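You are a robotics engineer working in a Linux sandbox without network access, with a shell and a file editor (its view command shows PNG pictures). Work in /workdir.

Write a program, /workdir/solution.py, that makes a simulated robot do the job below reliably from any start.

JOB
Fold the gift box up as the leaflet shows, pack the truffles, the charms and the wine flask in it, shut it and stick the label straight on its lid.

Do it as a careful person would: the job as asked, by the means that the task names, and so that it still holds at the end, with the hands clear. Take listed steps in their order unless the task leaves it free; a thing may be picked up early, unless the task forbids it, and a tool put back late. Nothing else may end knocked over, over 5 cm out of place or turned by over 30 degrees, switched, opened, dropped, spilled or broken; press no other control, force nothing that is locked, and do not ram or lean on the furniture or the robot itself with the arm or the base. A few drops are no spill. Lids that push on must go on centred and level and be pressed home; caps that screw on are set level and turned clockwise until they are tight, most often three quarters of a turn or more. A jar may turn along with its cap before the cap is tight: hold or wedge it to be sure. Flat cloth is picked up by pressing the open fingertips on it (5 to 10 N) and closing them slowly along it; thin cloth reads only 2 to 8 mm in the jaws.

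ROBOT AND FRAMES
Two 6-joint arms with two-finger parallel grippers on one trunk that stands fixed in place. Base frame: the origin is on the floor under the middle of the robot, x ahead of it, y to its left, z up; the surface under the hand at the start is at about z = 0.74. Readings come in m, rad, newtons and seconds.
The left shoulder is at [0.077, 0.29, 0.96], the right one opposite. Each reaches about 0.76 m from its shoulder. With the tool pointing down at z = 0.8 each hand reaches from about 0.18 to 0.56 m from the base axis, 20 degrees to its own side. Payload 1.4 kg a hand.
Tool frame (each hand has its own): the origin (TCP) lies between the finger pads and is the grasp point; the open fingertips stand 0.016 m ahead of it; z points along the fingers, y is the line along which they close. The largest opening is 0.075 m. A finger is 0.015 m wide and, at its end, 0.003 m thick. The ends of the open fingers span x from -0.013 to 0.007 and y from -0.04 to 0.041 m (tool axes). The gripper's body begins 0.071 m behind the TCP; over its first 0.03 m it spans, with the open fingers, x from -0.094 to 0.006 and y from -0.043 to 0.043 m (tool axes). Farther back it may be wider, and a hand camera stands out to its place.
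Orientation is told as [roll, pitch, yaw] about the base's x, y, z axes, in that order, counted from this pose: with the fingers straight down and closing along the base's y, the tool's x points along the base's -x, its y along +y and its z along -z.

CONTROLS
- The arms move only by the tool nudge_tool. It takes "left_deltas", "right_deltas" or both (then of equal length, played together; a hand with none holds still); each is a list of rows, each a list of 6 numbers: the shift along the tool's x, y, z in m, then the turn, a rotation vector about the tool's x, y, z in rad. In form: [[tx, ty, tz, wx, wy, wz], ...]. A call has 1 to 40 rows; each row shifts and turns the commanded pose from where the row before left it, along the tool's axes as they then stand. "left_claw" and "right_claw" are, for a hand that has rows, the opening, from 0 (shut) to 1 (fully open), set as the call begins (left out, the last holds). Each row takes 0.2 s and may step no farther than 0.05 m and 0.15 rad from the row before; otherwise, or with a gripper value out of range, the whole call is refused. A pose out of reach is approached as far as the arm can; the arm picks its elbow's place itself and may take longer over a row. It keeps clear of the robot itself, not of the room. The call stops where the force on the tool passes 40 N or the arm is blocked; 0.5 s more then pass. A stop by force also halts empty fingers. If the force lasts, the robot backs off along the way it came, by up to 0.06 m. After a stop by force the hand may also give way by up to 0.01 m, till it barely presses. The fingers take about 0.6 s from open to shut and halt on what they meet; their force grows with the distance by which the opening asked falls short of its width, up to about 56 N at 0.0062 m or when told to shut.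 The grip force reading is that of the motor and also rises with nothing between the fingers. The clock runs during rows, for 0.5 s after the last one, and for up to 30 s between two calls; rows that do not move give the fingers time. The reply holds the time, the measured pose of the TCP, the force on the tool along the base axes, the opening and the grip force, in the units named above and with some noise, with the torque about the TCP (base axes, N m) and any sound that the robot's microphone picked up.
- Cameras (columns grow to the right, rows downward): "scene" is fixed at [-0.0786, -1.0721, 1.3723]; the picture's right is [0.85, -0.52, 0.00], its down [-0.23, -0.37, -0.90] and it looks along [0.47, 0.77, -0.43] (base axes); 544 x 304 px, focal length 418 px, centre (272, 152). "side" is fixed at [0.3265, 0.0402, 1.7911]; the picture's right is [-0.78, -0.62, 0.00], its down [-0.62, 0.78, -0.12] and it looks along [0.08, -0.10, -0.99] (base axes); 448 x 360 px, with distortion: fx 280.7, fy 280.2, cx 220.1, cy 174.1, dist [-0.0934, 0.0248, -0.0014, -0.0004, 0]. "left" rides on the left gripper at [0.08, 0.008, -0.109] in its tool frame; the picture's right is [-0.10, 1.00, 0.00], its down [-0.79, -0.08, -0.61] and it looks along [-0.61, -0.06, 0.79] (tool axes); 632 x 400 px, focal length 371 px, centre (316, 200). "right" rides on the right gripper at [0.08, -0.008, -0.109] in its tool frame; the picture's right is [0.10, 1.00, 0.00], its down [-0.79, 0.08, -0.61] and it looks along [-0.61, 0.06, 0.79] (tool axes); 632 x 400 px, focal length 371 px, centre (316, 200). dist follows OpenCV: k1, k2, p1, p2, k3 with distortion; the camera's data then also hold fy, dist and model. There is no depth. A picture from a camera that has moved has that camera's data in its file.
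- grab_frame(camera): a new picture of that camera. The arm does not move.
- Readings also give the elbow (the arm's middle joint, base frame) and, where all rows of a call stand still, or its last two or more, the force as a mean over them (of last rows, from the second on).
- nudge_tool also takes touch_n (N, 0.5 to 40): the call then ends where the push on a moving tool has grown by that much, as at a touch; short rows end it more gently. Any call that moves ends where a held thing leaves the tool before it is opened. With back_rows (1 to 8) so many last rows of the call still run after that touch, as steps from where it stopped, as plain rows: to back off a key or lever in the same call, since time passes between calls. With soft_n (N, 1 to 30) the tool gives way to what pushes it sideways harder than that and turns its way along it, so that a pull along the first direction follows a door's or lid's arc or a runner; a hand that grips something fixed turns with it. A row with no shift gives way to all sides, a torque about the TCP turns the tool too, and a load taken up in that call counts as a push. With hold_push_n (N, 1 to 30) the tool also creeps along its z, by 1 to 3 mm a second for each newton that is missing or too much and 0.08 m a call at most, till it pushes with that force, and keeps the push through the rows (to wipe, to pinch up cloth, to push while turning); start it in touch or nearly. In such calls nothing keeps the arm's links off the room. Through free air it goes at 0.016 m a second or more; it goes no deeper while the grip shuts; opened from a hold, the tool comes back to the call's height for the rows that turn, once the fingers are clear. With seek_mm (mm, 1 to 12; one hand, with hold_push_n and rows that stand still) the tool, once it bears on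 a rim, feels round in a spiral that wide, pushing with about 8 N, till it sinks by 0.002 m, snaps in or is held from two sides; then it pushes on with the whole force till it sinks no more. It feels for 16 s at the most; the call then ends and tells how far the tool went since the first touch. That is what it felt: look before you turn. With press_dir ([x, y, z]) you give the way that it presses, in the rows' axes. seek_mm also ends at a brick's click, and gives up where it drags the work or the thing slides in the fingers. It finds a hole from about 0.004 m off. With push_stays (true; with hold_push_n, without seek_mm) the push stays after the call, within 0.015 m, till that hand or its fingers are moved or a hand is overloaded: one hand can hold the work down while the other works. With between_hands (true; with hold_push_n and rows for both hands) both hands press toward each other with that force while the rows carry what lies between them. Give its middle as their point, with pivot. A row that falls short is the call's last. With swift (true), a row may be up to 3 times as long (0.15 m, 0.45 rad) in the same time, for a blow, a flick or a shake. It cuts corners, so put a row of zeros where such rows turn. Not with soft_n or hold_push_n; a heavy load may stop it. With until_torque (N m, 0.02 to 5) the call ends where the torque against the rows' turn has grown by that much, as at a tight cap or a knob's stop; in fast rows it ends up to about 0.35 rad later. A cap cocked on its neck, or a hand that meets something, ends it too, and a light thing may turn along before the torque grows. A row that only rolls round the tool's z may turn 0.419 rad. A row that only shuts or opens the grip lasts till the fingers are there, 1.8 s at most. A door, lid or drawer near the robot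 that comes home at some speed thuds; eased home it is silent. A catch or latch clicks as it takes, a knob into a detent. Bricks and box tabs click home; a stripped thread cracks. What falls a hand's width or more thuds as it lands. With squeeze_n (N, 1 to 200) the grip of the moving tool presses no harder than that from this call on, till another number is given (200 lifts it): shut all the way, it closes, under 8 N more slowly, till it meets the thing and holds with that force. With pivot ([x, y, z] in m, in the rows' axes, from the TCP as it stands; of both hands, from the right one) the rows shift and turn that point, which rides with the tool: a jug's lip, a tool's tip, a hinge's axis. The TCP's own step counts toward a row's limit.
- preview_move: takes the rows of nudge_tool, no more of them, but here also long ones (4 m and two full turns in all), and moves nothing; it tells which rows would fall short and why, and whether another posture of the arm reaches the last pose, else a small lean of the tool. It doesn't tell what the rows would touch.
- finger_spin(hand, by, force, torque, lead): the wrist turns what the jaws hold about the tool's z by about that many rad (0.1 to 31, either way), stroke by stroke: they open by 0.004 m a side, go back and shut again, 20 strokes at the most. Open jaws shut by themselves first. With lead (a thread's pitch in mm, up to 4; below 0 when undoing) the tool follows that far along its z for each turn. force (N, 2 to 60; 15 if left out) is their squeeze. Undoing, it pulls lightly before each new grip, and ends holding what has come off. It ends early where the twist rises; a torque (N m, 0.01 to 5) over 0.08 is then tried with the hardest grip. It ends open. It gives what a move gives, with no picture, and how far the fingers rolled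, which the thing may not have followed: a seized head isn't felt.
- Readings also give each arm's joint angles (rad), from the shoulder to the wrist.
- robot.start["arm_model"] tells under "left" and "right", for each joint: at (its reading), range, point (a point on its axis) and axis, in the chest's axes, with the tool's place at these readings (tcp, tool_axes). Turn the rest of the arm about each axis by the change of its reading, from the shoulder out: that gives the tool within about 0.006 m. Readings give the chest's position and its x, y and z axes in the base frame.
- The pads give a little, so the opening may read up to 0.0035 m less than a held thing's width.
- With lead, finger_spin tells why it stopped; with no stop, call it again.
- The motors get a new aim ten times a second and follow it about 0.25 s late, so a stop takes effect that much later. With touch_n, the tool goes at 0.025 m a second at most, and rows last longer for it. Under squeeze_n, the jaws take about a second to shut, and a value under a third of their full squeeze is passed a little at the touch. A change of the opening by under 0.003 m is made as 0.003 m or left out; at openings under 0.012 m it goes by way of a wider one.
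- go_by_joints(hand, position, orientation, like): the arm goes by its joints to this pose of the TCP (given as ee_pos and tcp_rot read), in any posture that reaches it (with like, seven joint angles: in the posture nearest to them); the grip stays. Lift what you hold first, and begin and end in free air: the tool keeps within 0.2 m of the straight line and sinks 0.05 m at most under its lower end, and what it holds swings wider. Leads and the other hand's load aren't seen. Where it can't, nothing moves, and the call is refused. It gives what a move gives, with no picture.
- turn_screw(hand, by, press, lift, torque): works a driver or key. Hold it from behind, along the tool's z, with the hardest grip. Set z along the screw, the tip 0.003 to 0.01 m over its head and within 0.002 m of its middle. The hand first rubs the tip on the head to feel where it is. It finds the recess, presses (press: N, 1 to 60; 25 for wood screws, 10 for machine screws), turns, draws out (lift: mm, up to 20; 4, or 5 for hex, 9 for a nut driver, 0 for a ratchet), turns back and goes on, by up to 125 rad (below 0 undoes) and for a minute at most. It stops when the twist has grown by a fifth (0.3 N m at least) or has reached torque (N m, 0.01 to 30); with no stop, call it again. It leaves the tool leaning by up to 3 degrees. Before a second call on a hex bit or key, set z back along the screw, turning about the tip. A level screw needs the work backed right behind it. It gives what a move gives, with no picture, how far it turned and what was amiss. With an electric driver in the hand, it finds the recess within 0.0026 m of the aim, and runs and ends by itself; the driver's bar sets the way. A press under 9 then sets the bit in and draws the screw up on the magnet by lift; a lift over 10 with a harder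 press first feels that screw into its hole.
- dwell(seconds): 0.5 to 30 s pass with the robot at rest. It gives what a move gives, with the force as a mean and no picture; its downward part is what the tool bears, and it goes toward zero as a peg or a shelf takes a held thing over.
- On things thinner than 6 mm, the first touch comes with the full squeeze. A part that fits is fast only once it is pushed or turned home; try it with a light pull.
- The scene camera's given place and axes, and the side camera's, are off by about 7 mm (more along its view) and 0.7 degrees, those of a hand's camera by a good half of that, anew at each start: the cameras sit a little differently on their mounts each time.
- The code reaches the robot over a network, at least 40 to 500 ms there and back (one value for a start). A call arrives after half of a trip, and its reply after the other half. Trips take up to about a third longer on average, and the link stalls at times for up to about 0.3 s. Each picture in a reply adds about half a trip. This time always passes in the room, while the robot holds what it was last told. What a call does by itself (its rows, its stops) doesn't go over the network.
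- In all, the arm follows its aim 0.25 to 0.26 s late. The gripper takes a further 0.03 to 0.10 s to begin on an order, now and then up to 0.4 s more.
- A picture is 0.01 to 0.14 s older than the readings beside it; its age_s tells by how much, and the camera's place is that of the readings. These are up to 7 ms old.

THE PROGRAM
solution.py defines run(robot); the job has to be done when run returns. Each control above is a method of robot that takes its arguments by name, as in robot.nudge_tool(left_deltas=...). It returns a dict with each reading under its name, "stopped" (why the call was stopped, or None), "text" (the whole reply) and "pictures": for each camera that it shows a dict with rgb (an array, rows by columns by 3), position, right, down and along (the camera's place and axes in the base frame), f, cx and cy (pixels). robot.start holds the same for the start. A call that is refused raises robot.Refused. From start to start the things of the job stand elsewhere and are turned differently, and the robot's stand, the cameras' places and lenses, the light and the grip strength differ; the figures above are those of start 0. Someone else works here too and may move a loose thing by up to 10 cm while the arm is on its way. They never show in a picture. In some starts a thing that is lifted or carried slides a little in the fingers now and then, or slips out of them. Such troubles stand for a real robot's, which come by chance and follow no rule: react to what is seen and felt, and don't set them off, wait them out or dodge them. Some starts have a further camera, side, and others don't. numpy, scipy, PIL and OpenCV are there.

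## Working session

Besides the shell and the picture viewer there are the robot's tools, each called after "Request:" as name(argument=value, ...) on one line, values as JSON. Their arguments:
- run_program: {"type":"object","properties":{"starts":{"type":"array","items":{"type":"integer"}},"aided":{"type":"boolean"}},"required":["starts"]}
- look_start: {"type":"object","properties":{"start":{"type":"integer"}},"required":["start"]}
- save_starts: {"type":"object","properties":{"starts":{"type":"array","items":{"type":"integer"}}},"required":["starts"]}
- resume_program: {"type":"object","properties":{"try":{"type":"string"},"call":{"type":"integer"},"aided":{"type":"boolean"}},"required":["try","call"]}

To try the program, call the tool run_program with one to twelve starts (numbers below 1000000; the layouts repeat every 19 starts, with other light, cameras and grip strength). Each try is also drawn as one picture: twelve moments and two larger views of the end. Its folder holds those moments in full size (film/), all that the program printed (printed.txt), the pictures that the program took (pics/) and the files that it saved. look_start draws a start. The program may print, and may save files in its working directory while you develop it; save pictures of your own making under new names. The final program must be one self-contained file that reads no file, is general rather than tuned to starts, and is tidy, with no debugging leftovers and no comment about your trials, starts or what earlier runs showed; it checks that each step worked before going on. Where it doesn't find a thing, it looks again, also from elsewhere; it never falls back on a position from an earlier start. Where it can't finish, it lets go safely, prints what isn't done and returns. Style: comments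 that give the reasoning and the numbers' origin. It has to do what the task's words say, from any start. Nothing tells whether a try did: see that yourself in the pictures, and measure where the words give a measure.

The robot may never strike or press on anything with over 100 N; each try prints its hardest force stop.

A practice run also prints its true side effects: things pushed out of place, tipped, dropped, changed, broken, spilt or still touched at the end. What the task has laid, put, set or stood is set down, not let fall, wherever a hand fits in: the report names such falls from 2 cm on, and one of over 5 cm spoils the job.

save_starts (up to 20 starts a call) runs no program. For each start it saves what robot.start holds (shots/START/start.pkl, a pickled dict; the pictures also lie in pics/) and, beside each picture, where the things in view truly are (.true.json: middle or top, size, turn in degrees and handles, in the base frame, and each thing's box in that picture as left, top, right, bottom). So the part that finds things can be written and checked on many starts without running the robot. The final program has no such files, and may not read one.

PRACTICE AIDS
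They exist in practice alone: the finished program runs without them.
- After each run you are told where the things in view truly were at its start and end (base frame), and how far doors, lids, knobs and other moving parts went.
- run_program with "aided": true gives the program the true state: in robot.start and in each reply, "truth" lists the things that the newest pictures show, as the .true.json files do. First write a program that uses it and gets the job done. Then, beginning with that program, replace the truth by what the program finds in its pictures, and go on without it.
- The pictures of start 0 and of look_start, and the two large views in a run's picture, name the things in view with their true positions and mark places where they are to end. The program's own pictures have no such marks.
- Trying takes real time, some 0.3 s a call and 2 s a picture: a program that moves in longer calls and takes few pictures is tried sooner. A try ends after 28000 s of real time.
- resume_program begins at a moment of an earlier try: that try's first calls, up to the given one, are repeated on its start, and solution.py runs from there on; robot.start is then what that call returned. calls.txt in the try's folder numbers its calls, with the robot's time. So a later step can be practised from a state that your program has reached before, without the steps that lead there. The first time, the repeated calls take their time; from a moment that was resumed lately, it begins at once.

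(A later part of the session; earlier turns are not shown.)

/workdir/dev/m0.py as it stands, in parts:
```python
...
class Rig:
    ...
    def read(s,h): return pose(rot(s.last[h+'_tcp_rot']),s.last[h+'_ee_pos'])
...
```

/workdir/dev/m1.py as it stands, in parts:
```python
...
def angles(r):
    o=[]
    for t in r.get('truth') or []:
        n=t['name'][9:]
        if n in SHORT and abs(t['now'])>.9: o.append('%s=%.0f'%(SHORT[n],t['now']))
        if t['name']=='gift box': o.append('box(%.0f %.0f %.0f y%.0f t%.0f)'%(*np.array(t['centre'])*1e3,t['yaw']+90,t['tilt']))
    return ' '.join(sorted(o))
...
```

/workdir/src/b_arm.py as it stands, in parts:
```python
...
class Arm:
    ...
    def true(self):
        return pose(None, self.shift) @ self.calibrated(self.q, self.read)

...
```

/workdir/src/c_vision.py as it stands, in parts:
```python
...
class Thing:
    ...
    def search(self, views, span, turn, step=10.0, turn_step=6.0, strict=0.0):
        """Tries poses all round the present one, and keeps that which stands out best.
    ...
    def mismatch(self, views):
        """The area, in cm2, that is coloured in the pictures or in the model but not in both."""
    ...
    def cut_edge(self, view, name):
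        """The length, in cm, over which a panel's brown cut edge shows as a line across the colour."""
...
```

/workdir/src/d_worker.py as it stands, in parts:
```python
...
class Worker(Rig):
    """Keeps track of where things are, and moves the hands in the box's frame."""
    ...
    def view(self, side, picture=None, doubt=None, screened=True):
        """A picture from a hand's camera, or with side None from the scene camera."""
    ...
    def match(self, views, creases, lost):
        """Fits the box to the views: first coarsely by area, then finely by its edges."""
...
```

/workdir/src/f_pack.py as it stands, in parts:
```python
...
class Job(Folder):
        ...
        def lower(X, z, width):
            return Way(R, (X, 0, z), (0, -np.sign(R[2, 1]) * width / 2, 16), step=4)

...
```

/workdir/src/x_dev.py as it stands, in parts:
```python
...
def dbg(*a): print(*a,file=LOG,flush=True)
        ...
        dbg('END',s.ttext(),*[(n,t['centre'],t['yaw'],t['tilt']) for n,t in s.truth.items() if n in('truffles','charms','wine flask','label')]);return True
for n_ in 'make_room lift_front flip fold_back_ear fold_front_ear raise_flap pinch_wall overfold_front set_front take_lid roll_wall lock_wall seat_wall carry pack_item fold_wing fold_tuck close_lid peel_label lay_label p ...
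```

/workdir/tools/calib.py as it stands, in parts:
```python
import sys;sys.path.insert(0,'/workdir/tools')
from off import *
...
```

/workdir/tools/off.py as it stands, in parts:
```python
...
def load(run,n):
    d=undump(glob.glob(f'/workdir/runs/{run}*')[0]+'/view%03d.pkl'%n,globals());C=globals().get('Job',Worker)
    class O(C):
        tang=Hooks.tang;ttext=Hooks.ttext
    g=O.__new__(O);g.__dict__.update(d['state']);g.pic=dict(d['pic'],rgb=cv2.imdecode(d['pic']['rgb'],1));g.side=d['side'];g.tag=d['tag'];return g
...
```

```bash
cd /workdir && cat src/e_fold.py
```

```text
# ---------------------------------------------------------------- folding floor and walls

# The creases are stiff, and spring back by half of their turn or by some 60 degrees,
# whichever is less. So each is bent well past its place, with the box held against it.

def on_panel(name, angles, X, Y, gap=0.0):
    """A point of the flat blank, `gap` outside the folded panel, and the panel's inward normal."""
    T = panel_poses(angles)[name]
    return apply(T, (X, Y, -gap)), T[:3, 2]


def front_grip(s, out=30, Y=62, z=35, tilt=0):
    """The jaws on the front wall; the wrist leans `out` to leave room for the other arm."""
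    R = expm([0, np.radians(tilt), 0]) @ attitude(-90 * s, 0, out * s)
    return Way(R, (-56.5 + z * sind(tilt), Y * s, z * cosd(tilt)), step=15)


def wall_grip(s, out=0):
    """The jaws deep on a rolled side wall; the wrist leans away from the upright lid."""
    return Way(attitude(0, -13, out * s), (-25, 90 * s, 10), step=15)


def lid_grip(back):
    """The right jaws on the lid's far corner, from the side; they can't lean back with it."""
    T = panel_poses({"back": back, "lid": 2})["lid"]
    return Way(expm([0, np.radians(min(88 - back, 8)), 0]) @ attitude(90, 0, -52), apply(T, (222, -62, 1.3)), step=15)


LOOSE = {"back": 9, "lid": 4}           # how far they stray, till the side walls hold them


class Folder(Worker):
    """Folds the blank into an open box."""

    def attempt(self, what, side, step, *arguments, tries=3):
        """Runs a step, which checks its own result, till it has worked.

        In between, the hand on `side` looks where the box has got to, unless that is None.
        """
        holding = set(self.holds)
        for _ in range(tries):
            try:
                return step(*arguments)
            except Trouble as trouble:
                why = trouble
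            for s in NAME:
                if s in holding and s in self.holds:
                    self.hold(s, 8)
                else:
                    self.withdraw(s)
            if side:
                self.look(side, LOOSE)
        raise Trouble("%s: %s" % (what, why))

    def check(self, side, crease, expected, least, creases=None, spot=NEAR):
        """Looks whether a crease has stayed bent."""
        self.box.angles[crease] = expected
        views = self.look(side, {crease: 7, **(creases or {})}, spot)
        self.box.measure(views, crease, np.arange(-100, 31, 5))
        if self.box.angles[crease] < least:
            raise Trouble("the crease has not stayed bent")

    # ------------------------------------------------------------ holding the box

    def take(self, side, way, approach, opening, push):
        def grip():
            self.go(side, approach + [way], opening)
            self.go(side, [way.but(rest=3)], 0)
            if not self.pinches(side):
                raise Trouble("the jaws have missed it")

        self.attempt("taking hold of the box", side, grip)
        self.holds[side] = self.box.frame, way
        self.hold(side, push)

    def hold(self, side, push):
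        """Presses the held box on the table, where friction keeps it in place."""
        self.go(side, [self.holds[side][1].but(force=(0, 0, -push), rest=1)])

    def take_front(self, side, way, push):
        self.take(side, way, [way.but((-5, 15 * side, 35), 65, step=40), way.but(back=50)], 28, push)

    def take_wall(self, side, push):
        way = wall_grip(side)
        self.take(side, way, [way.but(back=85, step=40, rest=2)], 34, push)

    def let_go(self, side):
        way = self.holds[side][1]
        self.hold(side, 0)
        back = (95 - way.p[2]) / -way.R[2, 2] if way.p[2] < 95 else 90
        self.go(side, [way.but(rest=2), way.but(back=back)], 27)
        del self.holds[side]

    def carry(self, side, preferred, work, push):
        """Slides the held box to a place that suits `work`, near `preferred` = (x, y, yaw)."""
        place, (frame, way) = self.find_place(preferred, work), self.holds[side]
        beside = (0, -150 * side, 0)
        if np.linalg.norm(apply(place, beside) - apply(self.box.frame, beside)) > 30:
            self.park(-side)
        for ahead in (0, 10, 20):       # the shelf may bar the hand sooner than was thought
            self.box.frame, last = pose(None, (ahead, 0, 0)) @ place, self.box.frame
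            frame = self.box.frame @ inv(last) @ frame
            self.holds[side] = frame, way
            with contextlib.suppress(Trouble):
                return self.go(side, [way.but((0, 0, 2)), way.but(force=(0, 0, -push), rest=2)])
        raise Trouble("the box can't be moved to where it is needed")

    # ------------------------------------------------------------ the front and back walls

    def make_room(self, s):
        """Pushes the blank away from the robot, if the shelf bars hand s from its front edge.

        Gives whether it had to.
        """

        def barred(frame, spare):
            # The hand's hulls are 16 mm too generous on this side.
            way = Way(attitude(-90 * s, -17), (-134, 48 * s, 0), (0, -20 * s, 16))
            return self.arm[s].shortfall([way], frame, 0, 40) > 16 - spare

        start, yaw = self.box.frame, yaw_of(self.box.frame)
        if not barred(start, 3):
            return False
        # Askew, the blank is shorter from front to back.
        for turned, spare in itertools.product(yaw - s * np.arange(0, 30, 3), (15, 8)):
            goals = [planar(start[0, 3] + dx, start[1, 3], turned) for dx in range(0, 160, 4)]
            goal = next((goal for goal in goals if not barred(goal, spare)), start)
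            if apply(goal, self.box.outline["tuck"])[:, 0].max() < self.room[1]:
                break
        # A fingertip in each of two opposite corners between ear and flap steers it fully.

        def corner(h, gap, z, squeeze=0.0, step=40):
            inward = np.array([h * s, -h, 0])
            R = attitude(-90 * h - yaw, lean) if h == s else attitude(-90 * h, 4)
            return Way(R, (-61.5 * h * s, 147 * h, z) - gap * inward,
                       force=squeeze * inward - (0, 0, 2.5 * (z == 0)), step=step)

        for lean in (4, 8, 12, 16):     # the nearer hand turns its flat side to the shelf, and leans off it
            if self.arm[s].reaches([corner(s, 14, 0)], start):
                break
        self.both({h: [corner(h, 14, 110), corner(h, 14, 20)] for h in NAME}, {h: 0 for h in NAME})
        for h in NAME:
            self.touch(h, corner(h, 0, 0).R, corner(h, 14, 0).p[:2], force=7)
        paths = {h: [corner(h, 14, 0).within(start), corner(h, 0, 0, 3, 5).within(start)] for h in NAME}
        for t in np.linspace(0, 1, 7)[1:]:
            frame = planar(*((1 - t) * start + t * goal)[:2, 3], (1 - t) * yaw + t * yaw_of(goal))
            for h in NAME:
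                paths[h].append(corner(h, 0, 0, 3, 8).within(frame))
        self.both(paths, frame=BASE)
        self.box.frame = goal
        self.both({h: [corner(h, 0, 0, 3).but(rest=3), corner(h, 6, 1, step=5), corner(h, 10, 15, step=7),
                       corner(h, 14, 110)] for h in NAME})
        return True

    def lift_front(self):
        """Raises the front wall off the table and takes it in the jaws; gives that hand.

        Nothing fits under the flat card. So one hand pins the floor while a fingertip of the
        other bears on the wall's cut edge and lifts it by friction, till it slips off near
        30 degrees. The wall then stays high enough for the fingertip to get under it.
        """
        for k in range(3):
            s = LEFT if yaw_of(self.box.frame) < 0 else RIGHT
            self.park(-s)
            self.look(s, {"front": 5}, (-60, 150, 110))
            if k:       # the last push fell short, so the leaflet may be in the way
                self.room[1] = apply(self.box.frame, self.box.outline["tuck"])[:, 0].max()
            if not self.make_room(s):
                break
        lean, pad, Y = attitude(50 * s, 11, -37 * s), (0, -20 * s, 16), 48 * s

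        def pin(push, against=0.0):
            return Way(lean, (-3, 12 * s, 1.5), lowest(lean), (-against, 0, -push))

        def beside(tilt, X, z, force=(0, 0, 0), step=40):
            return Way(attitude(-90 * s, -tilt), (X, Y, z), pad, force, step)

        def lifting(angle, tilt, push, up=0.0, under=0.0):
            X = -56.5 - 71 * cosd(angle) + under * np.tan(np.radians(tilt))
            return beside(tilt, X, 71 * sind(angle) - under, (push, 0, up))

        self.both({-s: [pin(0).but((3, -82 * s, 120)), pin(0).but((0, 0, 18))],
                   s: [beside(4, -136, 100).but((0, 40 * s, 0)), beside(4, -136, 20)]}, {-s: 0, s: 40})
        self.touch(-s, lean, pin(0).p[:2], 1.5, lowest(lean))
        self.both({-s: [pin(21)], s: [beside(4, -135, 15)]})
        self.touch(s, attitude(-90 * s, -4), (-135, Y), 0, pad, 7)
        self.go(s, [beside(4, -135, 0, (0, 0, -4)), beside(4, -125, 0, (3, 0, -4), 4).but(rest=1)])
        # The crease takes up to 4.5 N at the edge, and the friction there is 0.5: hence 9 N.
        self.both({s: [beside(4, -127.5, 0, (push, 0, -3)) for push in (4.5, 6, 7.5, 9)],
                   -s: [pin(21, against) for against in (2.3, 3.5, 4.7, 5.9)]})
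        self.go(s, [lifting(angle, 4 + angle / 3, 9, min(angle / 4, 2)) for angle in range(3, 28, 3)])
        self.both({s: [lifting(27, 15, 4), lifting(24, 16, 0, 0, -3), beside(17, -134, 25),
                       beside(17, -134, 4, step=9)], -s: [pin(17, 3), pin(17)]})
        self.touch(s, attitude(-90 * s, -17), (-133, Y), 0, pad, 6)
        self.both({s: [lifting(4, 17, push, 0, 4) for push in (1, 3, 5, 6)],
                   -s: [pin(17, against) for against in (1, 2, 3, 4)]})
        self.go(s, [lifting(angle, 17, 6, 2, 4) for angle in (8, 12, 17, 22, 27)])
        self.both({s: [lifting(angle, 18, push, 1, under) for angle, push, under in
                       ((33, 5.5, 4), (40, 5, 5), (47, 4, 8), (54, 3.5, 13), (62, 3, 22))],
                   -s: [pin(17, against) for against in (4, 3, 3, 2, 2)]})
        way = front_grip(s, tilt=-18)
        self.both({s: [way.but(step=8, rest=1)], -s: [pin(12)]}, {s: 20})
        self.go(s, [way.but(rest=3)], 0)
        self.go(-s, [pin(0), pin(0).but((13, -82 * s, 100))])
        if not self.pinches(s):
            raise Trouble("the jaws have missed it")
        # The wall's edge may have caught on the finger, short of the intended grip.
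        caught = apply(inv(self.box.frame) @ self.arm[s].true(), TIP) - way.p
        self.holds[s] = self.box.frame @ pose(None, caught * (caught[2] > 3)), way
        self.hold(s, 0)
        self.check(-s, "front", 72, 50)
        return s, caught[2] > 3

    def flip(self):
        """Creases the back wall, which is too stiff to lift by friction with the lid on it.

        The left hand pins it, and the right swings the floor up and over it by the front wall.
        """
        lean = attitude(-90, 20, 40)
        pin = Way(lean, (112, 82, 1.5), lowest(lean))

        def swung(angle, inward, onward):
            radial, tangent = np.array([-cosd(angle), 0, sind(angle)]), np.array([sind(angle), 0, cosd(angle)])
            way = front_grip(RIGHT, tilt=min(angle / 3 - 5, 8))
            return way.but((113, 0, 0) + 113 * radial, force=onward * tangent - inward * radial, step=12)

        def tip():
            return apply(inv(self.frame(RIGHT)) @ self.arm[RIGHT].true(), TIP)

        self.go(LEFT, [pin.but((5, 48, 90)), pin.but((0, 0, 14))], 0)
        self.touch(LEFT, lean, pin.p[:2], 1.5, pin.point)
        self.go(LEFT, [pin.but(force=(0, 0, -19))])
        # The two creases take 5 N at the front wall. The inward force keeps the hinge on the table.
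        upward = [swung(angle, min(angle / 7, 10), min(3 + angle / 16, 7.5)) for angle in range(6, 103, 6)]
        self.go(RIGHT, upward[:-2])
        higher = tip()[2] + FLEX * self.arm[RIGHT].felt[2] - upward[-3].p[2]     # than reckoned, with the floor on end
        self.go(RIGHT, upward[-2:])
        for onward in (7.5, 10, 12.5, 15):
            self.go(RIGHT, [swung(102, 10, onward).but(rest=3)])
            if tip()[0] > upward[-1].p[0]:
                break
        # From here on the floor presses the crease on the table, and the pin is in its way.
        self.go(RIGHT, [swung(105, 14, 7)])
        self.go(LEFT, [pin.but((38, 58, 70)), Way(attitude(-45, -10, 20), (130, 270, 190), pin.point)])
        self.go(RIGHT, [swung(angle, 14 - (angle - 110) / 5, 5) for angle in range(110, 147, 6)])
        self.wait(5)
        # Only the table's friction holds the hinge on the way back, so the hand bears lightly on
        # the floor. It runs ahead, lest it come down on a floor that still stands on end.
        self.go(RIGHT, [swung(angle, 0, 0).but((-np.interp(angle, (0, 40, 70, 100), (0, 20, 20, 0)), 0, higher * sind(angle)),
                                               force=(0, 0, -5 * (angle > 40))) for angle in range(130, -1, -10)])
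        self.hold(RIGHT, 10)
        self.box.angles["lid"] = 3
        self.check(LEFT, "back", 62, 45, LOOSE)

    def overfold_front(self, top):
        """Bends the front wall right over, to `top` degrees.

        Twisting it, the right hand soon meets the back wall. So it opens wide, and the left goes
        on with a finger laid across the wall's edge: pressed straight down, the box stays put.
        """

        def across(angle, push=0.0, above=0.0, step=5):
            edge = on_panel("front", {"front": angle}, -127.5, 80, 0)[0]
            return Way(attitude(-90, -52), edge + (0, 0, above), (0, -5.5, 2), (0, 0, -push), step)

        twist = [front_grip(RIGHT, 30 + tilt / 6, tilt=tilt).but(force=(0, 0, -6)) for tilt in (0, 12, 24, 34)]
        self.go(RIGHT, twist)
        self.go(LEFT, [across(124, 0, 60, 40).but((0, 70, 0)), across(124, 0, 35, 25), across(124, 0, 8, 12),
                       across(124, 6)], 0)
        self.both({RIGHT: [twist[-1].but(force=(0, 0, 0), rest=3)], LEFT: [across(127, 8)]}, {RIGHT: OPENING})
        self.go(LEFT, [across(134, 8), across(141, 9), across(top, 11).but(rest=2)])
        self.wait(3)
        self.go(LEFT, [across(138, 6), across(124, 4)])
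        self.go(RIGHT, [twist[-1].but(rest=4)], 0)
        self.go(LEFT, [across(124, 0, 8), across(124, 0, 35, 15), across(124, 0, 60, 30).but((0, 70, 0))])
        self.go(RIGHT, twist[::-1])

    def set_front(self):
        """Creases the front wall so that it stays upright by itself."""
        grip, ears = front_grip(RIGHT), [("front ear", s) for s in NAME]
        for top in (148, 152, 156):
            self.overfold_front(top)
            self.go(RIGHT, [grip.but(rest=3)], 36)
            # The side flaps have bent the ears back a little.
            self.box.angles.update(dict.fromkeys(ears, -7), front=84)
            self.look(LEFT, {**LOOSE, "front": 6, **dict.fromkeys(ears, 6)})
            rest, self.box.angles["front"] = self.box.angles["front"], 90
            self.go(RIGHT, [grip.but(rest=3)], 0)
            self.hold(RIGHT, 8)
            if rest > 81:
                return
        raise Trouble("the front wall springs back too far")

    def take_lid(self):
        """The right hand changes over to the lid, and so holds the back wall upright.

        If that leant back, its ear's corner would keep the side wall from closing.
        """
        self.take_front(LEFT, front_grip(LEFT, 28, 54, 46, -2), 8)     # high, over the folded ear
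        self.let_go(RIGHT)
        self.look(RIGHT, LOOSE)
        leaning = lid_grip(self.box.angles["back"] + self.box.angles["lid"] / 2)
        self.take(RIGHT, lid_grip(86), [leaning.but((-60, 0, 0), 95, step=40), leaning.but(back=90, step=30), leaning], 70, 9)
        self.let_go(LEFT)
        self.box.angles.update(back=86, lid=2, front=88)
        self.look(LEFT, {"back": 4, "lid": 4, "front": 3, ("outer", LEFT): 4})
        frame, way = self.holds[RIGHT]
        self.holds[RIGHT] = frame, way.but((2.5 * np.clip(self.box.angles["back"] - 86, -5, 5), 0, 0))
        self.hold(RIGHT, 10)

    # ------------------------------------------------------------ the ears

    def fold_back_ear(self, s, top):
        """Pushes the ear round from behind."""
        ear, rest = ("back ear", s), self.box.angles["back"]

        def at(wall, angle, yaw, lean_x, lean_y, push=0.0, gap=4):
            p, normal = on_panel(ear, {"back": wall if s == LEFT else min(wall, rest + 4), ear: angle}, 83, 128 * s, gap)
            return Way(attitude(yaw * s, lean_x, lean_y * s), p, force=push * normal, step=7)

        # The hand lies low, so that its body passes under the lid's wing.
        behind = at(rest, 0, 10, 0, 55, gap=17)
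        self.go(s, [behind.but((-10, 80 * s, 70), step=40), behind.but((0, 30 * s, 16), step=20), behind], 0)
        # Till the left side wall holds it, the push draws the back wall up as well.
        self.go(s, [at(rest + 10, 0, 10, 0, 56, 1), at(90, 0, 12, -3, 57, 2), at(90, 30, 25, -12, 54, 3),
                    at(90, 60, 42, -21, 47, 2), at(90, 90, 55, -26, 40, 2), at(88, 115, 60, -28, 38, 2),
                    at(84, top, 60, -29, 37, 2)])
        self.wait(3)
        clear = at(90, 85, 55, -26, 40, gap=12)
        self.go(s, [at(88, 110, 60, -28, 38), clear, clear.but((-10, 70 * s, 70), step=20)])
        self.check(s, ear, top - 62, 55, LOOSE)

    def fold_front_ear(self, s):
        ear = "front ear", s

        def at(angle, yaw, lean_x, lean_y, push=0.0, gap=4):
            p, normal = on_panel(ear, {"front": min(self.box.angles["front"] + 3, 90), ear: angle}, -98.5, 126 * s, gap)
            return Way(attitude(yaw * s, lean_x, lean_y * s), p, force=push * normal, step=8)

        before = at(min(self.box.angles.get(ear, 0), 0), -70, -10, 25, gap=15)
        self.go(s, [before.but((0, 50 * s, 90), step=40), before.but(step=15)], 0)
        self.go(s, [at(0, -70, -10, 25, 2), at(22, -65, -12, 25, 3), at(45, -60, -14, 25, 3),
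                    at(68, -55, -12, 27, 2), at(90, -50, -10, 30, 2), at(115, -50, -8, 33, 2),
                    at(144, -50, -8, 38, 2)])
        self.wait(3)
        clear = at(85, -50, -10, 30, gap=12)
        self.go(s, [at(110, -50, -8, 33), clear, clear.but((0, 50 * s, 80), step=20)])
        self.check(s, ear, 80, 55, LOOSE)

    # ------------------------------------------------------------ the side walls

    def raise_flap(self, s):
        """The holding hand tips the box, so that the other can fork the flap and crease it."""
        grip = self.holds[-s][1]
        lift = (1, 0, 16) if s == LEFT else (0, 0, 1)

        def fork(Y, z, lean=48, force=(0, 0, 0), step=12):
            return Way(attitude(0, 0, lean * s), (-15, Y * s, z), (0, 32.5 * s, 16), force, step)

        def at(angle, radius, lean, push=0.0):
            return fork(93.4 + radius * cosd(angle) + 1.5 * sind(angle),
                        1.5 + radius * sind(angle) - 1.5 * cosd(angle), lean,
                        (0, -s * push * sind(angle), push * cosd(angle)))

        self.both({-s: [grip.but(lift).within(about((0, -93 * s, 0), (4.8 * s, 0, 0)))],
                   s: [fork(255, 90, step=40)]}, {s: 65})
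        self.go(s, [fork(254, 12, step=25), fork(220, 11, step=8)])
        self.both({-s: [grip.but((0, 0, 2)), grip.but(force=(0, 0, -10))],
                   s: [at(7, 125, 48), at(12, 122, 48, 0.5)]})
        # The fork moves in toward the crease: pushed at its end, the flap would bend at the next one.
        self.go(s, [at(20, 112, 48, 1), at(30, 102, 48, 2), at(45, 97, 45, 2), at(60, 95, 38, 2),
                    at(78, 95, 30, 2)])
        self.wait(3)
        self.go(s, [at(55, 97, 40), at(35, 105, 48), at(25, 135, 48), at(22, 165, 48), at(45, 200, 40)])
        self.box.angles.update({("top", s): 4, ("inner", s): 3})
        self.check(s, ("outer", s), 26, 14, {**LOOSE, ("top", s): 7}, FAR)

    def roll_wall(self, s):
        """Stands the outer wall up, and turns the inner wall over it into the box."""
        angles = self.box.angles
        end = on_panel(("inner", s), angles, 0, 240 * s)[0]
        under = min(22, np.degrees(np.arctan2(end[2], abs(end[1]) - 93.4)) - 8)

        def stick(angle, radius, lean, push=0.0):
            normal = np.array([0, -s * sind(angle), cosd(angle)])
            p = (-36, s * (93.4 + radius * cosd(angle)), 1.5 + radius * sind(angle))
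            return Way(attitude(0, -10, lean * s), p - 5 * normal, force=push * normal, step=12)

        def over(angle, radius, lean, push=3.0):
            normal = np.array([0, -s * sind(angle), cosd(angle)])
            p = (-34, s * (90 + radius * cosd(angle)), 72 + radius * sind(angle))
            return Way(attitude(0, -11, lean * s), p - 3 * normal, (0, -39 * s, 16), push * normal, 10)

        self.go(s, [stick(45, 200, 40).but(step=40), stick(under - 2, 170, 40), stick(under, 128, 40)], 0)
        self.go(s, [stick(45, 126, 40, 1), stick(60, 124, 36, 1.5), stick(75, 122, 28, 1.5),
                    stick(90, 120, 22, 2), over(100, 50, 20, 0).but((0, 2 * s, 0))])
        # Opened, the inner finger goes on with the flap while the outer one stays outside the box.
        self.go(s, [over(100, 50, 20, 0).but(rest=2)], OPENING)
        self.go(s, [over(110, 45, 20), over(130, 42, 18), over(150, 42, 15), over(170, 42, 12),
                    over(190, 48, 8), over(210, 54, 4)])

    def pinch_wall(self, s):
        """Presses the two layers together, which also grips the ears between them."""
        grip = wall_grip(s).but((0, 0, 28))
        for width, out in ((55, 5), (40, 3), (25, 1)):      # leaning out, it clears the other arm
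            self.go(s, [wall_grip(s, out).but((0, s * (5 - width / 2), 28), rest=1)], width)
        self.go(s, [grip.but((0, -2 * s, 0), rest=3)], 0)
        self.holds[s] = self.box.frame, grip
        self.box.angles.update({(name, s): 90 for name in ("outer", "top", "inner", "front ear", "back ear")})
        self.hold(s, 6)

    def lock_wall(self, s):
        """Slides down the pinched wall, which draws the tabs into the floor till they click."""
        (frame, high), grip, clicks = self.holds[s], wall_grip(s), self.clicks
        z = high.p[2]
        for k in range(3):
            if k or self.arm[s].width > 10.5:   # two layers and an ear read 9 mm
                # The tabs have stuck on the floor short of their slots. A low pinch shifts them.
                self.go(s, [grip.but((0, -3 * s, z - 10), rest=2), grip.but((0, -7 * s, 0), step=8)], 36)
                self.go(s, [grip.but((0, -2 * s, 0), rest=5)], 0, squeeze_n=200)
                self.go(s, [grip.but(rest=2), high.but(step=10)], 20)
            # The pads slide under twice their squeeze. Aimed just past them, the hand pushes with 30 N at most.
            squeeze, z = 16, high.p[2]
            self.go(s, [high.but(rest=4)], 0, squeeze_n=squeeze)
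            while self.clicks == clicks and z > 16 and squeeze > 6:
                with contextlib.suppress(Trouble):      # a stop by force only means that they have stuck
                    self.go(s, [grip.but((0, 0, z - 14), force=(0, 0, -20), step=3, rest=2)], 0, squeeze_n=squeeze)
                before, z = z, apply(inv(frame) @ self.arm[s].true(), TIP)[2]
                squeeze -= 2 if z > before - 1.5 else 0
            self.go(s, [grip.but((0, 0, z - 10))])
            if self.clicks > clicks:
                break
        else:
            raise Trouble("the %s wall's tabs don't click home" % NAME[s])
        self.go(s, [grip.but((0, 0, z - 10), rest=2), grip.but(step=10)], 22, squeeze_n=200)
        self.go(s, [grip.but(rest=3)], 0)
        self.holds[s] = frame, grip

    def seat_wall(self, s):
        """Presses the wall's top down on the ears, which sets the front and back walls square."""
        # Laid across it, the finger bears on the top's inner edge.
        across = Way(attitude(-15 * s, 0, 50 * s), (-36, 85 * s, 75), (0, 5.5 * s, 2), step=4)
        self.go(s, [across.but((-10, 10 * s, 35), step=30), across.but((0, 0, 6), step=12)], 0)
        self.go(s, [across.but((0, 0, -3), force=(0, 0, -18), rest=3)])
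        self.go(s, [across.but((0, 0, 6)), across.but((-10, 10 * s, 35), step=15)])

    # ------------------------------------------------------------ in the leaflet's order

    def raise_walls(self):
        s, caught = self.attempt("raising the front wall", None, self.lift_front)

        def work(job):
            job.holds[s] = job.holds[s][0], front_grip(s)
            job.hold(s, 6)
            job.box.angles["front"] = 90
            job.look(-s, {"front": 3})
            # The right hand is to hold the wall, and exactly.
            for taker in [RIGHT] if s == LEFT else [LEFT, RIGHT] if caught else []:
                job.take_front(taker, front_grip(taker), 6)
                job.let_go(-taker)
                job.look(-taker, {"front": 3})
            job.attempt("raising the back wall", LEFT, job.flip)
            job.set_front()

        self.holds[s] = self.holds[s][0], front_grip(s, tilt=-4)
        self.carry(s, (320, -20, 0), work, 0)
        work(self)

    def fold_left_ears(self):
        def work(job):
            job.look(LEFT, LOOSE)
            job.attempt("folding an ear", LEFT, job.fold_back_ear, LEFT, 138)
            job.attempt("folding an ear", LEFT, job.fold_front_ear, LEFT)
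            job.attempt("raising the left wall", LEFT, job.raise_flap, LEFT)

        self.carry(RIGHT, (330, -10, 0), work, 8)
        work(self)

    def fold_left_side(self):
        def work(job):
            job.look(LEFT, LOOSE)
            job.take_lid()
            job.roll_wall(LEFT)
            job.pinch_wall(LEFT)
            job.lock_wall(LEFT)
            job.let_go(RIGHT)
            job.box.angles.update(back=84, front=87, lid=0)

        self.carry(RIGHT, (330, 0, 0), work, 8)
        work(self)

    def fold_right_side(self):
        def work(job):
            job.look(RIGHT, {"front": 3, "back": 3, "lid": 4})
            job.attempt("folding an ear", RIGHT, job.fold_back_ear, RIGHT, 146)
            job.attempt("folding an ear", RIGHT, job.fold_front_ear, RIGHT)
            job.attempt("raising the right wall", RIGHT, job.raise_flap, RIGHT)
            job.roll_wall(RIGHT)
            job.pinch_wall(RIGHT)
            job.lock_wall(RIGHT)
            for s in NAME:
                job.hold(-s, 8)
                job.let_go(s)
                job.seat_wall(s)
                if s == LEFT:
                    job.take_wall(s, 8)
            job.box.angles.update(front=89, back=89, lid=0)

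        self.carry(LEFT, (330, 50, 0), work, 8)
        work(self)
        self.park(RIGHT)
```

```bash
cd /workdir && for r in 155 158; do grep -n -A14 'fold_wing R' runs/121_start$r/dbg.txt | head -12 | cut -c1-200; grep -B3 'fold_wing R' runs/121_start$r/dbg.txt | head -4 | cut -c1-200; done; grep -h 'fold_wing' runs/11[68]_start*/dbg.txt runs/121*/dbg.txt | grep -o -E 'fold_wing . (TROUBLE)?|[lr]w[=~][0-9]+' | tr '\n' ' ' | sed 's/fold_wing/\n/g' | head -60
```

```text
76:713 c312 fold_wing R TROUBLE the crease has not stayed bent | B~89 F~90 L~-6 lbe~90 lfe~90 li~88 lo~90 lt~93 rbe~90 rfe~90 ri~86 ro~90 rt~93 rw~94 box(369 4 y21 t0)
77-    settle off 2.9
78-    look R v83 q0.98  e(-0.9 -1.8 y-0.7) rt-3 ri+4 rw-42 lt-3 sh [ 1.4 -3.2  1.8]
79-    settle off 2.5
80-    look R v85 q0.98  e(-2.1 -1.6 y-0.8) rt-3 ri+4 rw-6 lt-3 sh [ 1.2 -3.1  1.4]
81:744 c324 fold_wing R TROUBLE the crease has not stayed bent | B~89 F~90 L~-5 lbe~90 lfe~90 li~88 lo~90 lt~93 rbe~90 rfe~90 ri~86 ro~90 rt~93 rw~99 box(370 4 y21 t0)
82-    look R v87 q0.98  e(-1.8 -2.0 y-0.8) rt-3 ri+4 rw-46 lt-3 sh [ 1.2 -2.8  1.7]
83-    look R v89 q0.98  e(-2.0 -1.6 y-0.8) rt-3 ri+4 rw-7 lt-3 sh [ 1.0 -3.1  1.6]
84:775 c336 fold_wing R TROUBLE the crease has not stayed bent | B~89 F~90 L~-4 lbe~90 lfe~90 li~88 lo~90 lt~93 rbe~90 rfe~90 ri~86 ro~90 rt~93 rw~99 box(370 4 y21 t0)
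85-    settle off 4.1
86-    look R v91 q0.97  e(-1.8 -1.8 y-0.8) rt-3 ri+4 rw-47 lt-3 sh [ 1.5 -3.4  1.9]
87-STOP shutting the box folding a wing: the crease has not stayed bent
685 c308 carry L   | B=89 F=90 lbe=90 lfe=90 li=88 lo=90 lt=93 rbe~90 rfe~90 ri=86 ro~90 rt~93 box(369 4 y21 t0)
    look R v79 q0.97  e(-1.4 -1.7 y-0.5) rt-3 ri+4 lt-3 sh [ 0.7 -3.3  1.7]
    look R v81 q0.97  e(-1.2 -1.3 y-0.7) L+3 rt-3 ri+4 lt-3 sh [ 1.1 -3.2  1.5]
713 c312 fold_wing R TROUBLE the crease has not stayed bent | B~89 F~90 L~-6 lbe~90 lfe~90 li~88 lo~90 lt~93 rbe~90 rfe~90 ri~86 ro~90 rt~93 rw~94 box(369 4 y21 t0)
89:708 c316 fold_wing R TROUBLE the crease has not stayed bent | B~89 F~89 L~-6 lbe~90 lfe~90 li~88 lo~90 lt~93 rbe~90 rfe~90 ri~86 ro~90 rt~93 rw~91 box(340 25 y15 t0)
90-    settle off 3.1
91-    look R v83 q0.96  e(8.6 -2.4 y-1.9) rt-3 ri+4 lt-3 rw-25 B-3 L+4 sh [-0.3 -1.1  0.0]
92-    settle off 3.7
93-    look R v85 q0.93  e(8.7 -2.0 y-1.8) rt-3 ri+4 lt-3 B-3 L+7 sh [-0.0 -1.4  0.1]
94:738 c328 fold_wing R | B~89 F~90 L~-4 lbe~90 lfe~90 li~88 lo~90 lt~93 rbe~90 rfe~90 ri~86 ro~90 rt~93 rw~94 box(340 25 y15 t0)
95-    look L v87 q0.96  e(9.1 -2.6 y-1.0) rt-3 ri+4 rw+29 B-3 L+7 sh [-0.8  1.0  2.8]
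96-    look L v89 q0.95  e(8.9 -2.8 y-0.7) rt-3 ri+4 rw+29 L+8 lw+3 sh [0.1 1.2 4.2]
97-777 c344 fold_wing L | B~89 F~90 L~-6 b=88 lbe~90 lfe~90 li~88 lo~90 lt~91 lw~90 rbe=90 rfe~90 ri~86 ro~90 rt~93 rw~94 box(339 25 y14 t0)
98-    look L v91 q0.97  e(9.9 -2.6 y-1.8) rt-3 ri+4 rw+29 B-3 L+3 lw+13 sh [1.8 1.7 4.0]
99-794 c351 fold_tuck  | B~90 F~90 L~-12 T~48 lbe~90 lfe~90 li~88 lo~90 lt~91 lw~90 rbe~90 rfe~90 ri~86 ro~90 rt~93 rw~94 box(339 25 y14 t0)
100-    look L v93 q0.96  e(8.3 -3.6 y-1.5) rt-3 ri+4 rw+29 B-3 L+3 lw+13 T+9 sh [1.3 0.7 4.0]
    look R v79 q0.98  e(7.5 -3.4 y-0.9) rt-3 ri+4 sh [-2.1 -0.8 -2.2]
    settle off 2.6
    look R v81 q0.97  e(9.3 -2.3 y-1.6) rt-3 ri+4 lt-3 L+5 sh [ 0.5 -0.8 -0.6]
708 c316 fold_wing R TROUBLE the crease has not stayed bent | B~89 F~89 L~-6 lbe~90 lfe~90 li~88 lo~90 lt~93 rbe~90 rfe~90 ri~86 ro~90 rt~93 rw~91 box(340 25 y15 t0)

 R  rw~93 
 L  lw~93 rw~93 
 R  rw~95 
 L  lw~90 rw~95 
 R  rw~95 
 L  lw~91 rw~95 
 R TROUBLE 
 R TROUBLE 
 R TROUBLE 
 R  rw~92 
 L  lw~89 rw~92 
 R  rw~98 
 L  lw~94 rw~98 
 R  rw~92 
 L  lw~92 rw~92 
 R  rw~90 
 L  lw~90 rw~90 
 R  rw~93 
 L TROUBLE lw~89 rw~93 
 R  rw~95 
 L  lw~89 rw~95 
 R  rw~92 
 L  lw~94 rw~92 
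 R  rw~92 
 L  lw~92 rw~92 
 R  rw~94 
 L  lw~92 rw~94 
 R TROUBLE rw~94 
 R TROUBLE rw~99 
 R TROUBLE rw~99 
 R  rw~96 
 L  lw~94 rw~96 
 R  rw~95 
 L  lw~92 rw~95 
 R TROUBLE rw~91 
 R  rw~94 
 L  lw~90 rw~94 
 R TROUBLE rw~15 
 R TROUBLE rw~15 
 R TROUBLE rw~16 
```

```bash
cd /workdir && cat > /tmp/w1.py <<'E'
import sys,re;sys.path.insert(0,'/workdir/tools')
from off import *
for d in sorted(glob.glob('runs/11[68]_start*')+glob.glob('runs/121_start*')):
    run=os.path.basename(d);L=open(d+'/dbg.txt').read().split('\n')
    for i,l in enumerate(L):
        m=re.search(r'fold_wing (.)',l)
        if not m: continue
        s=1 if m[1]=='L' else -1
        k=[x for x in L[:i] if ' look ' in x][-1];n=int(re.search(r' v(\d+)',k)[1])
        g=load(run,n);g2=load(run,n+1);true=re.search(m[1].lower()+r'w[=~](\d+)',l)
        V=[Worker.view(g,g.side,g.pic),Worker.view(g2,None,g2.pic)];w=('wing',s)
        g.box.angles[w]=92;Worker.match(g,V,{w:7,'lid':4},0);a0=g.box.angles[w]
        C=[]
        for a in (0,20,40,60,75,92,110):
            g.box.angles[w]=a;C.append([g.box.mismatch(V[:1]),g.box.mismatch(V[1:]),-g.box.cut_edge(V[0],w)])
        C=np.array(C);C-=C[5]
        print(run[4:],m[1],true and true[1],'%.0f'%a0,'T' if 'TROUBLE' in l else ' ',*[' '.join('%.0f'%x for x in C[:,j]) for j in range(3)],sep=' | ')
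E
python3 /tmp/w1.py
```

```text
start115 | R | 93 | 92 |   | 51 5 0 0 0 0 0 | 20 7 0 0 0 0 -0 | -0 -0 0 -0 -0 0 0
start115 | L | 93 | 92 |   | 52 5 0 0 0 0 1 | 0 0 0 0 0 0 0 | 1 2 1 1 1 0 0
start124 | R | 95 | 92 |   | 56 6 0 0 0 0 -0 | 24 6 0 0 0 0 -0 | -0 -0 -0 -0 -0 0 0
start124 | L | 90 | 92 |   | 53 6 0 0 0 0 0 | 0 0 0 0 0 0 0 | 1 1 1 1 1 0 0
start125 | R | 95 | 92 |   | 56 7 0 0 0 0 0 | 14 1 1 1 1 0 -0 | -0 0 0 -0 -0 0 0
start125 | L | 91 | 92 |   | 47 3 0 0 0 0 1 | 0 0 0 0 0 0 0 | 1 2 2 1 1 0 -0
start128 | R | None | 92 | T | -56 -10 -1 -1 -0 0 0 | 0 0 0 0 0 0 0 | -2 -0 -0 -1 -0 0 0
start128 | R | None | 92 | T | -48 -11 -1 -1 -0 0 0 | 0 0 0 0 0 0 0 | -1 -3 -0 -1 -1 0 -0
start128 | R | None | 92 | T | -35 -7 -1 -1 -0 0 0 | 0 0 0 0 0 0 0 | -0 -3 -1 -0 0 0 0
start129 | R | 92 | 92 |   | 61 10 0 0 0 0 0 | 21 4 0 0 0 0 -0 | -0 0 0 0 -0 0 0
start129 | L | 89 | 92 |   | 57 6 0 0 0 0 1 | 0 0 0 0 0 0 0 | 2 2 2 1 1 0 1
start130 | R | 98 | 92 |   | 53 4 0 0 0 0 0 | 22 6 0 0 0 0 -0 | -0 0 0 -0 -0 0 0
start130 | L | 94 | 92 |   | 53 5 0 0 0 0 1 | 0 0 0 0 0 0 0 | 0 1 1 1 0 0 -1
start132 | R | 92 | 92 |   | 58 9 0 0 0 0 0 | 24 8 0 0 0 0 -0 | -0 0 0 -0 -0 0 0
start132 | L | 92 | 92 |   | 45 2 0 0 0 0 0 | 0 0 0 0 0 0 0 | 1 1 2 1 1 0 -0
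start135 | R | 90 | 92 |   | 58 8 0 0 0 0 0 | 24 7 0 0 0 0 -0 | -0 0 -0 -0 -0 0 0
start135 | L | 90 | 92 |   | 55 7 0 0 0 0 0 | 0 0 0 0 0 0 0 | 1 2 2 2 2 0 1
start140 | R | 93 | 92 |   | 51 5 0 0 0 0 0 | 16 4 0 0 0 0 -0 | -0 0 0 -0 -0 0 0
start140 | L | 89 | 92 | T | -34 -1 -1 -1 -0 0 0 | 0 0 0 0 0 0 0 | -0 1 1 1 0 0 1
start142 | R | 95 | 92 |   | 57 7 0 0 0 0 0 | 19 6 1 0 0 0 -0 | 0 0 0 -0 -0 0 0
start142 | L | 89 | 92 |   | 52 4 0 0 0 0 1 | 0 0 0 0 0 0 0 | 1 2 1 1 1 0 -0
start146 | R | 92 | 92 |   | 53 6 0 -0 -0 0 0 | 17 11 5 -0 0 0 0 | 0 0 0 -0 -0 0 0
start146 | L | 94 | 92 |   | 45 3 0 0 0 0 0 | 1 1 1 1 0 0 1 | 0 1 1 0 0 0 -1
start150 | R | 92 | 92 |   | 57 9 0 0 0 0 0 | 23 8 0 0 0 0 -0 | -0 0 0 0 0 0 0
start150 | L | 92 | 92 |   | 50 5 0 0 0 0 0 | 0 0 0 0 0 0 0 | 0 1 1 0 0 0 -1
start152 | R | 94 | 92 |   | 55 7 0 0 0 0 0 | 22 8 1 0 0 0 0 | -0 -0 0 -0 -0 0 0
start152 | L | 92 | 92 |   | 53 6 0 0 0 0 0 | 0 0 0 0 0 0 0 | 0 0 1 0 0 0 -1
start155 | R | 94 | 92 | T | 57 8 0 0 0 0 -0 | 16 10 5 0 0 0 -0 | -0 0 0 -0 -0 0 0
start155 | R | 99 | 92 | T | 63 10 0 0 0 0 -0 | 16 9 4 0 0 0 -0 | 0 0 0 -0 -0 0 0
start155 | R | 99 | 92 | T | 63 10 0 0 0 0 -0 | 16 9 5 0 0 0 -0 | -0 0 0 -0 -0 0 0
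start156 | R | 96 | 92 |   | 41 0 0 0 -0 0 0 | 14 7 2 0 0 0 -0 | 0 0 0 -0 -0 0 0
start156 | L | 94 | 90 |   | 34 1 0 0 0 0 0 | 4 7 8 7 4 0 2 | 1 1 1 -0 -0 0 -1
start157 | R | 95 | 92 |   | 58 8 0 0 0 0 -0 | 19 8 2 0 0 0 -0 | 0 0 0 -0 -0 0 0
start157 | L | 92 | 89 |   | 48 5 0 0 0 0 0 | 3 5 6 4 2 0 1 | 1 2 2 1 1 0 -1
start158 | R | 91 | 91 | T | 42 1 -0 -0 -0 0 0 | 2 0 0 0 0 0 0 | -0 -0 0 -0 -0 0 0
start158 | R | 94 | 93 |   | 51 6 0 0 0 0 -0 | 2 1 1 0 0 0 -0 | -0 -0 0 0 -0 0 0
start158 | L | 90 | 93 |   | 51 5 1 0 0 0 0 | 4 1 1 0 0 0 -0 | 1 1 1 0 1 0 -0
start166 | R | 15 | 91 | T | 28 -4 -0 -0 -0 0 0 | 7 0 0 0 0 0 -0 | 0 0 0 -0 -0 0 0
start166 | R | 15 | 92 | T | 30 -4 -0 -0 -0 0 0 | 6 -0 0 0 0 0 0 | 0 -0 0 -0 -0 0 0
start166 | R | 16 | 92 | T | 34 -4 -0 -0 -0 0 0 | 5 0 0 -0 -0 0 -1 | -0 -2 0 0 0 0 0
```

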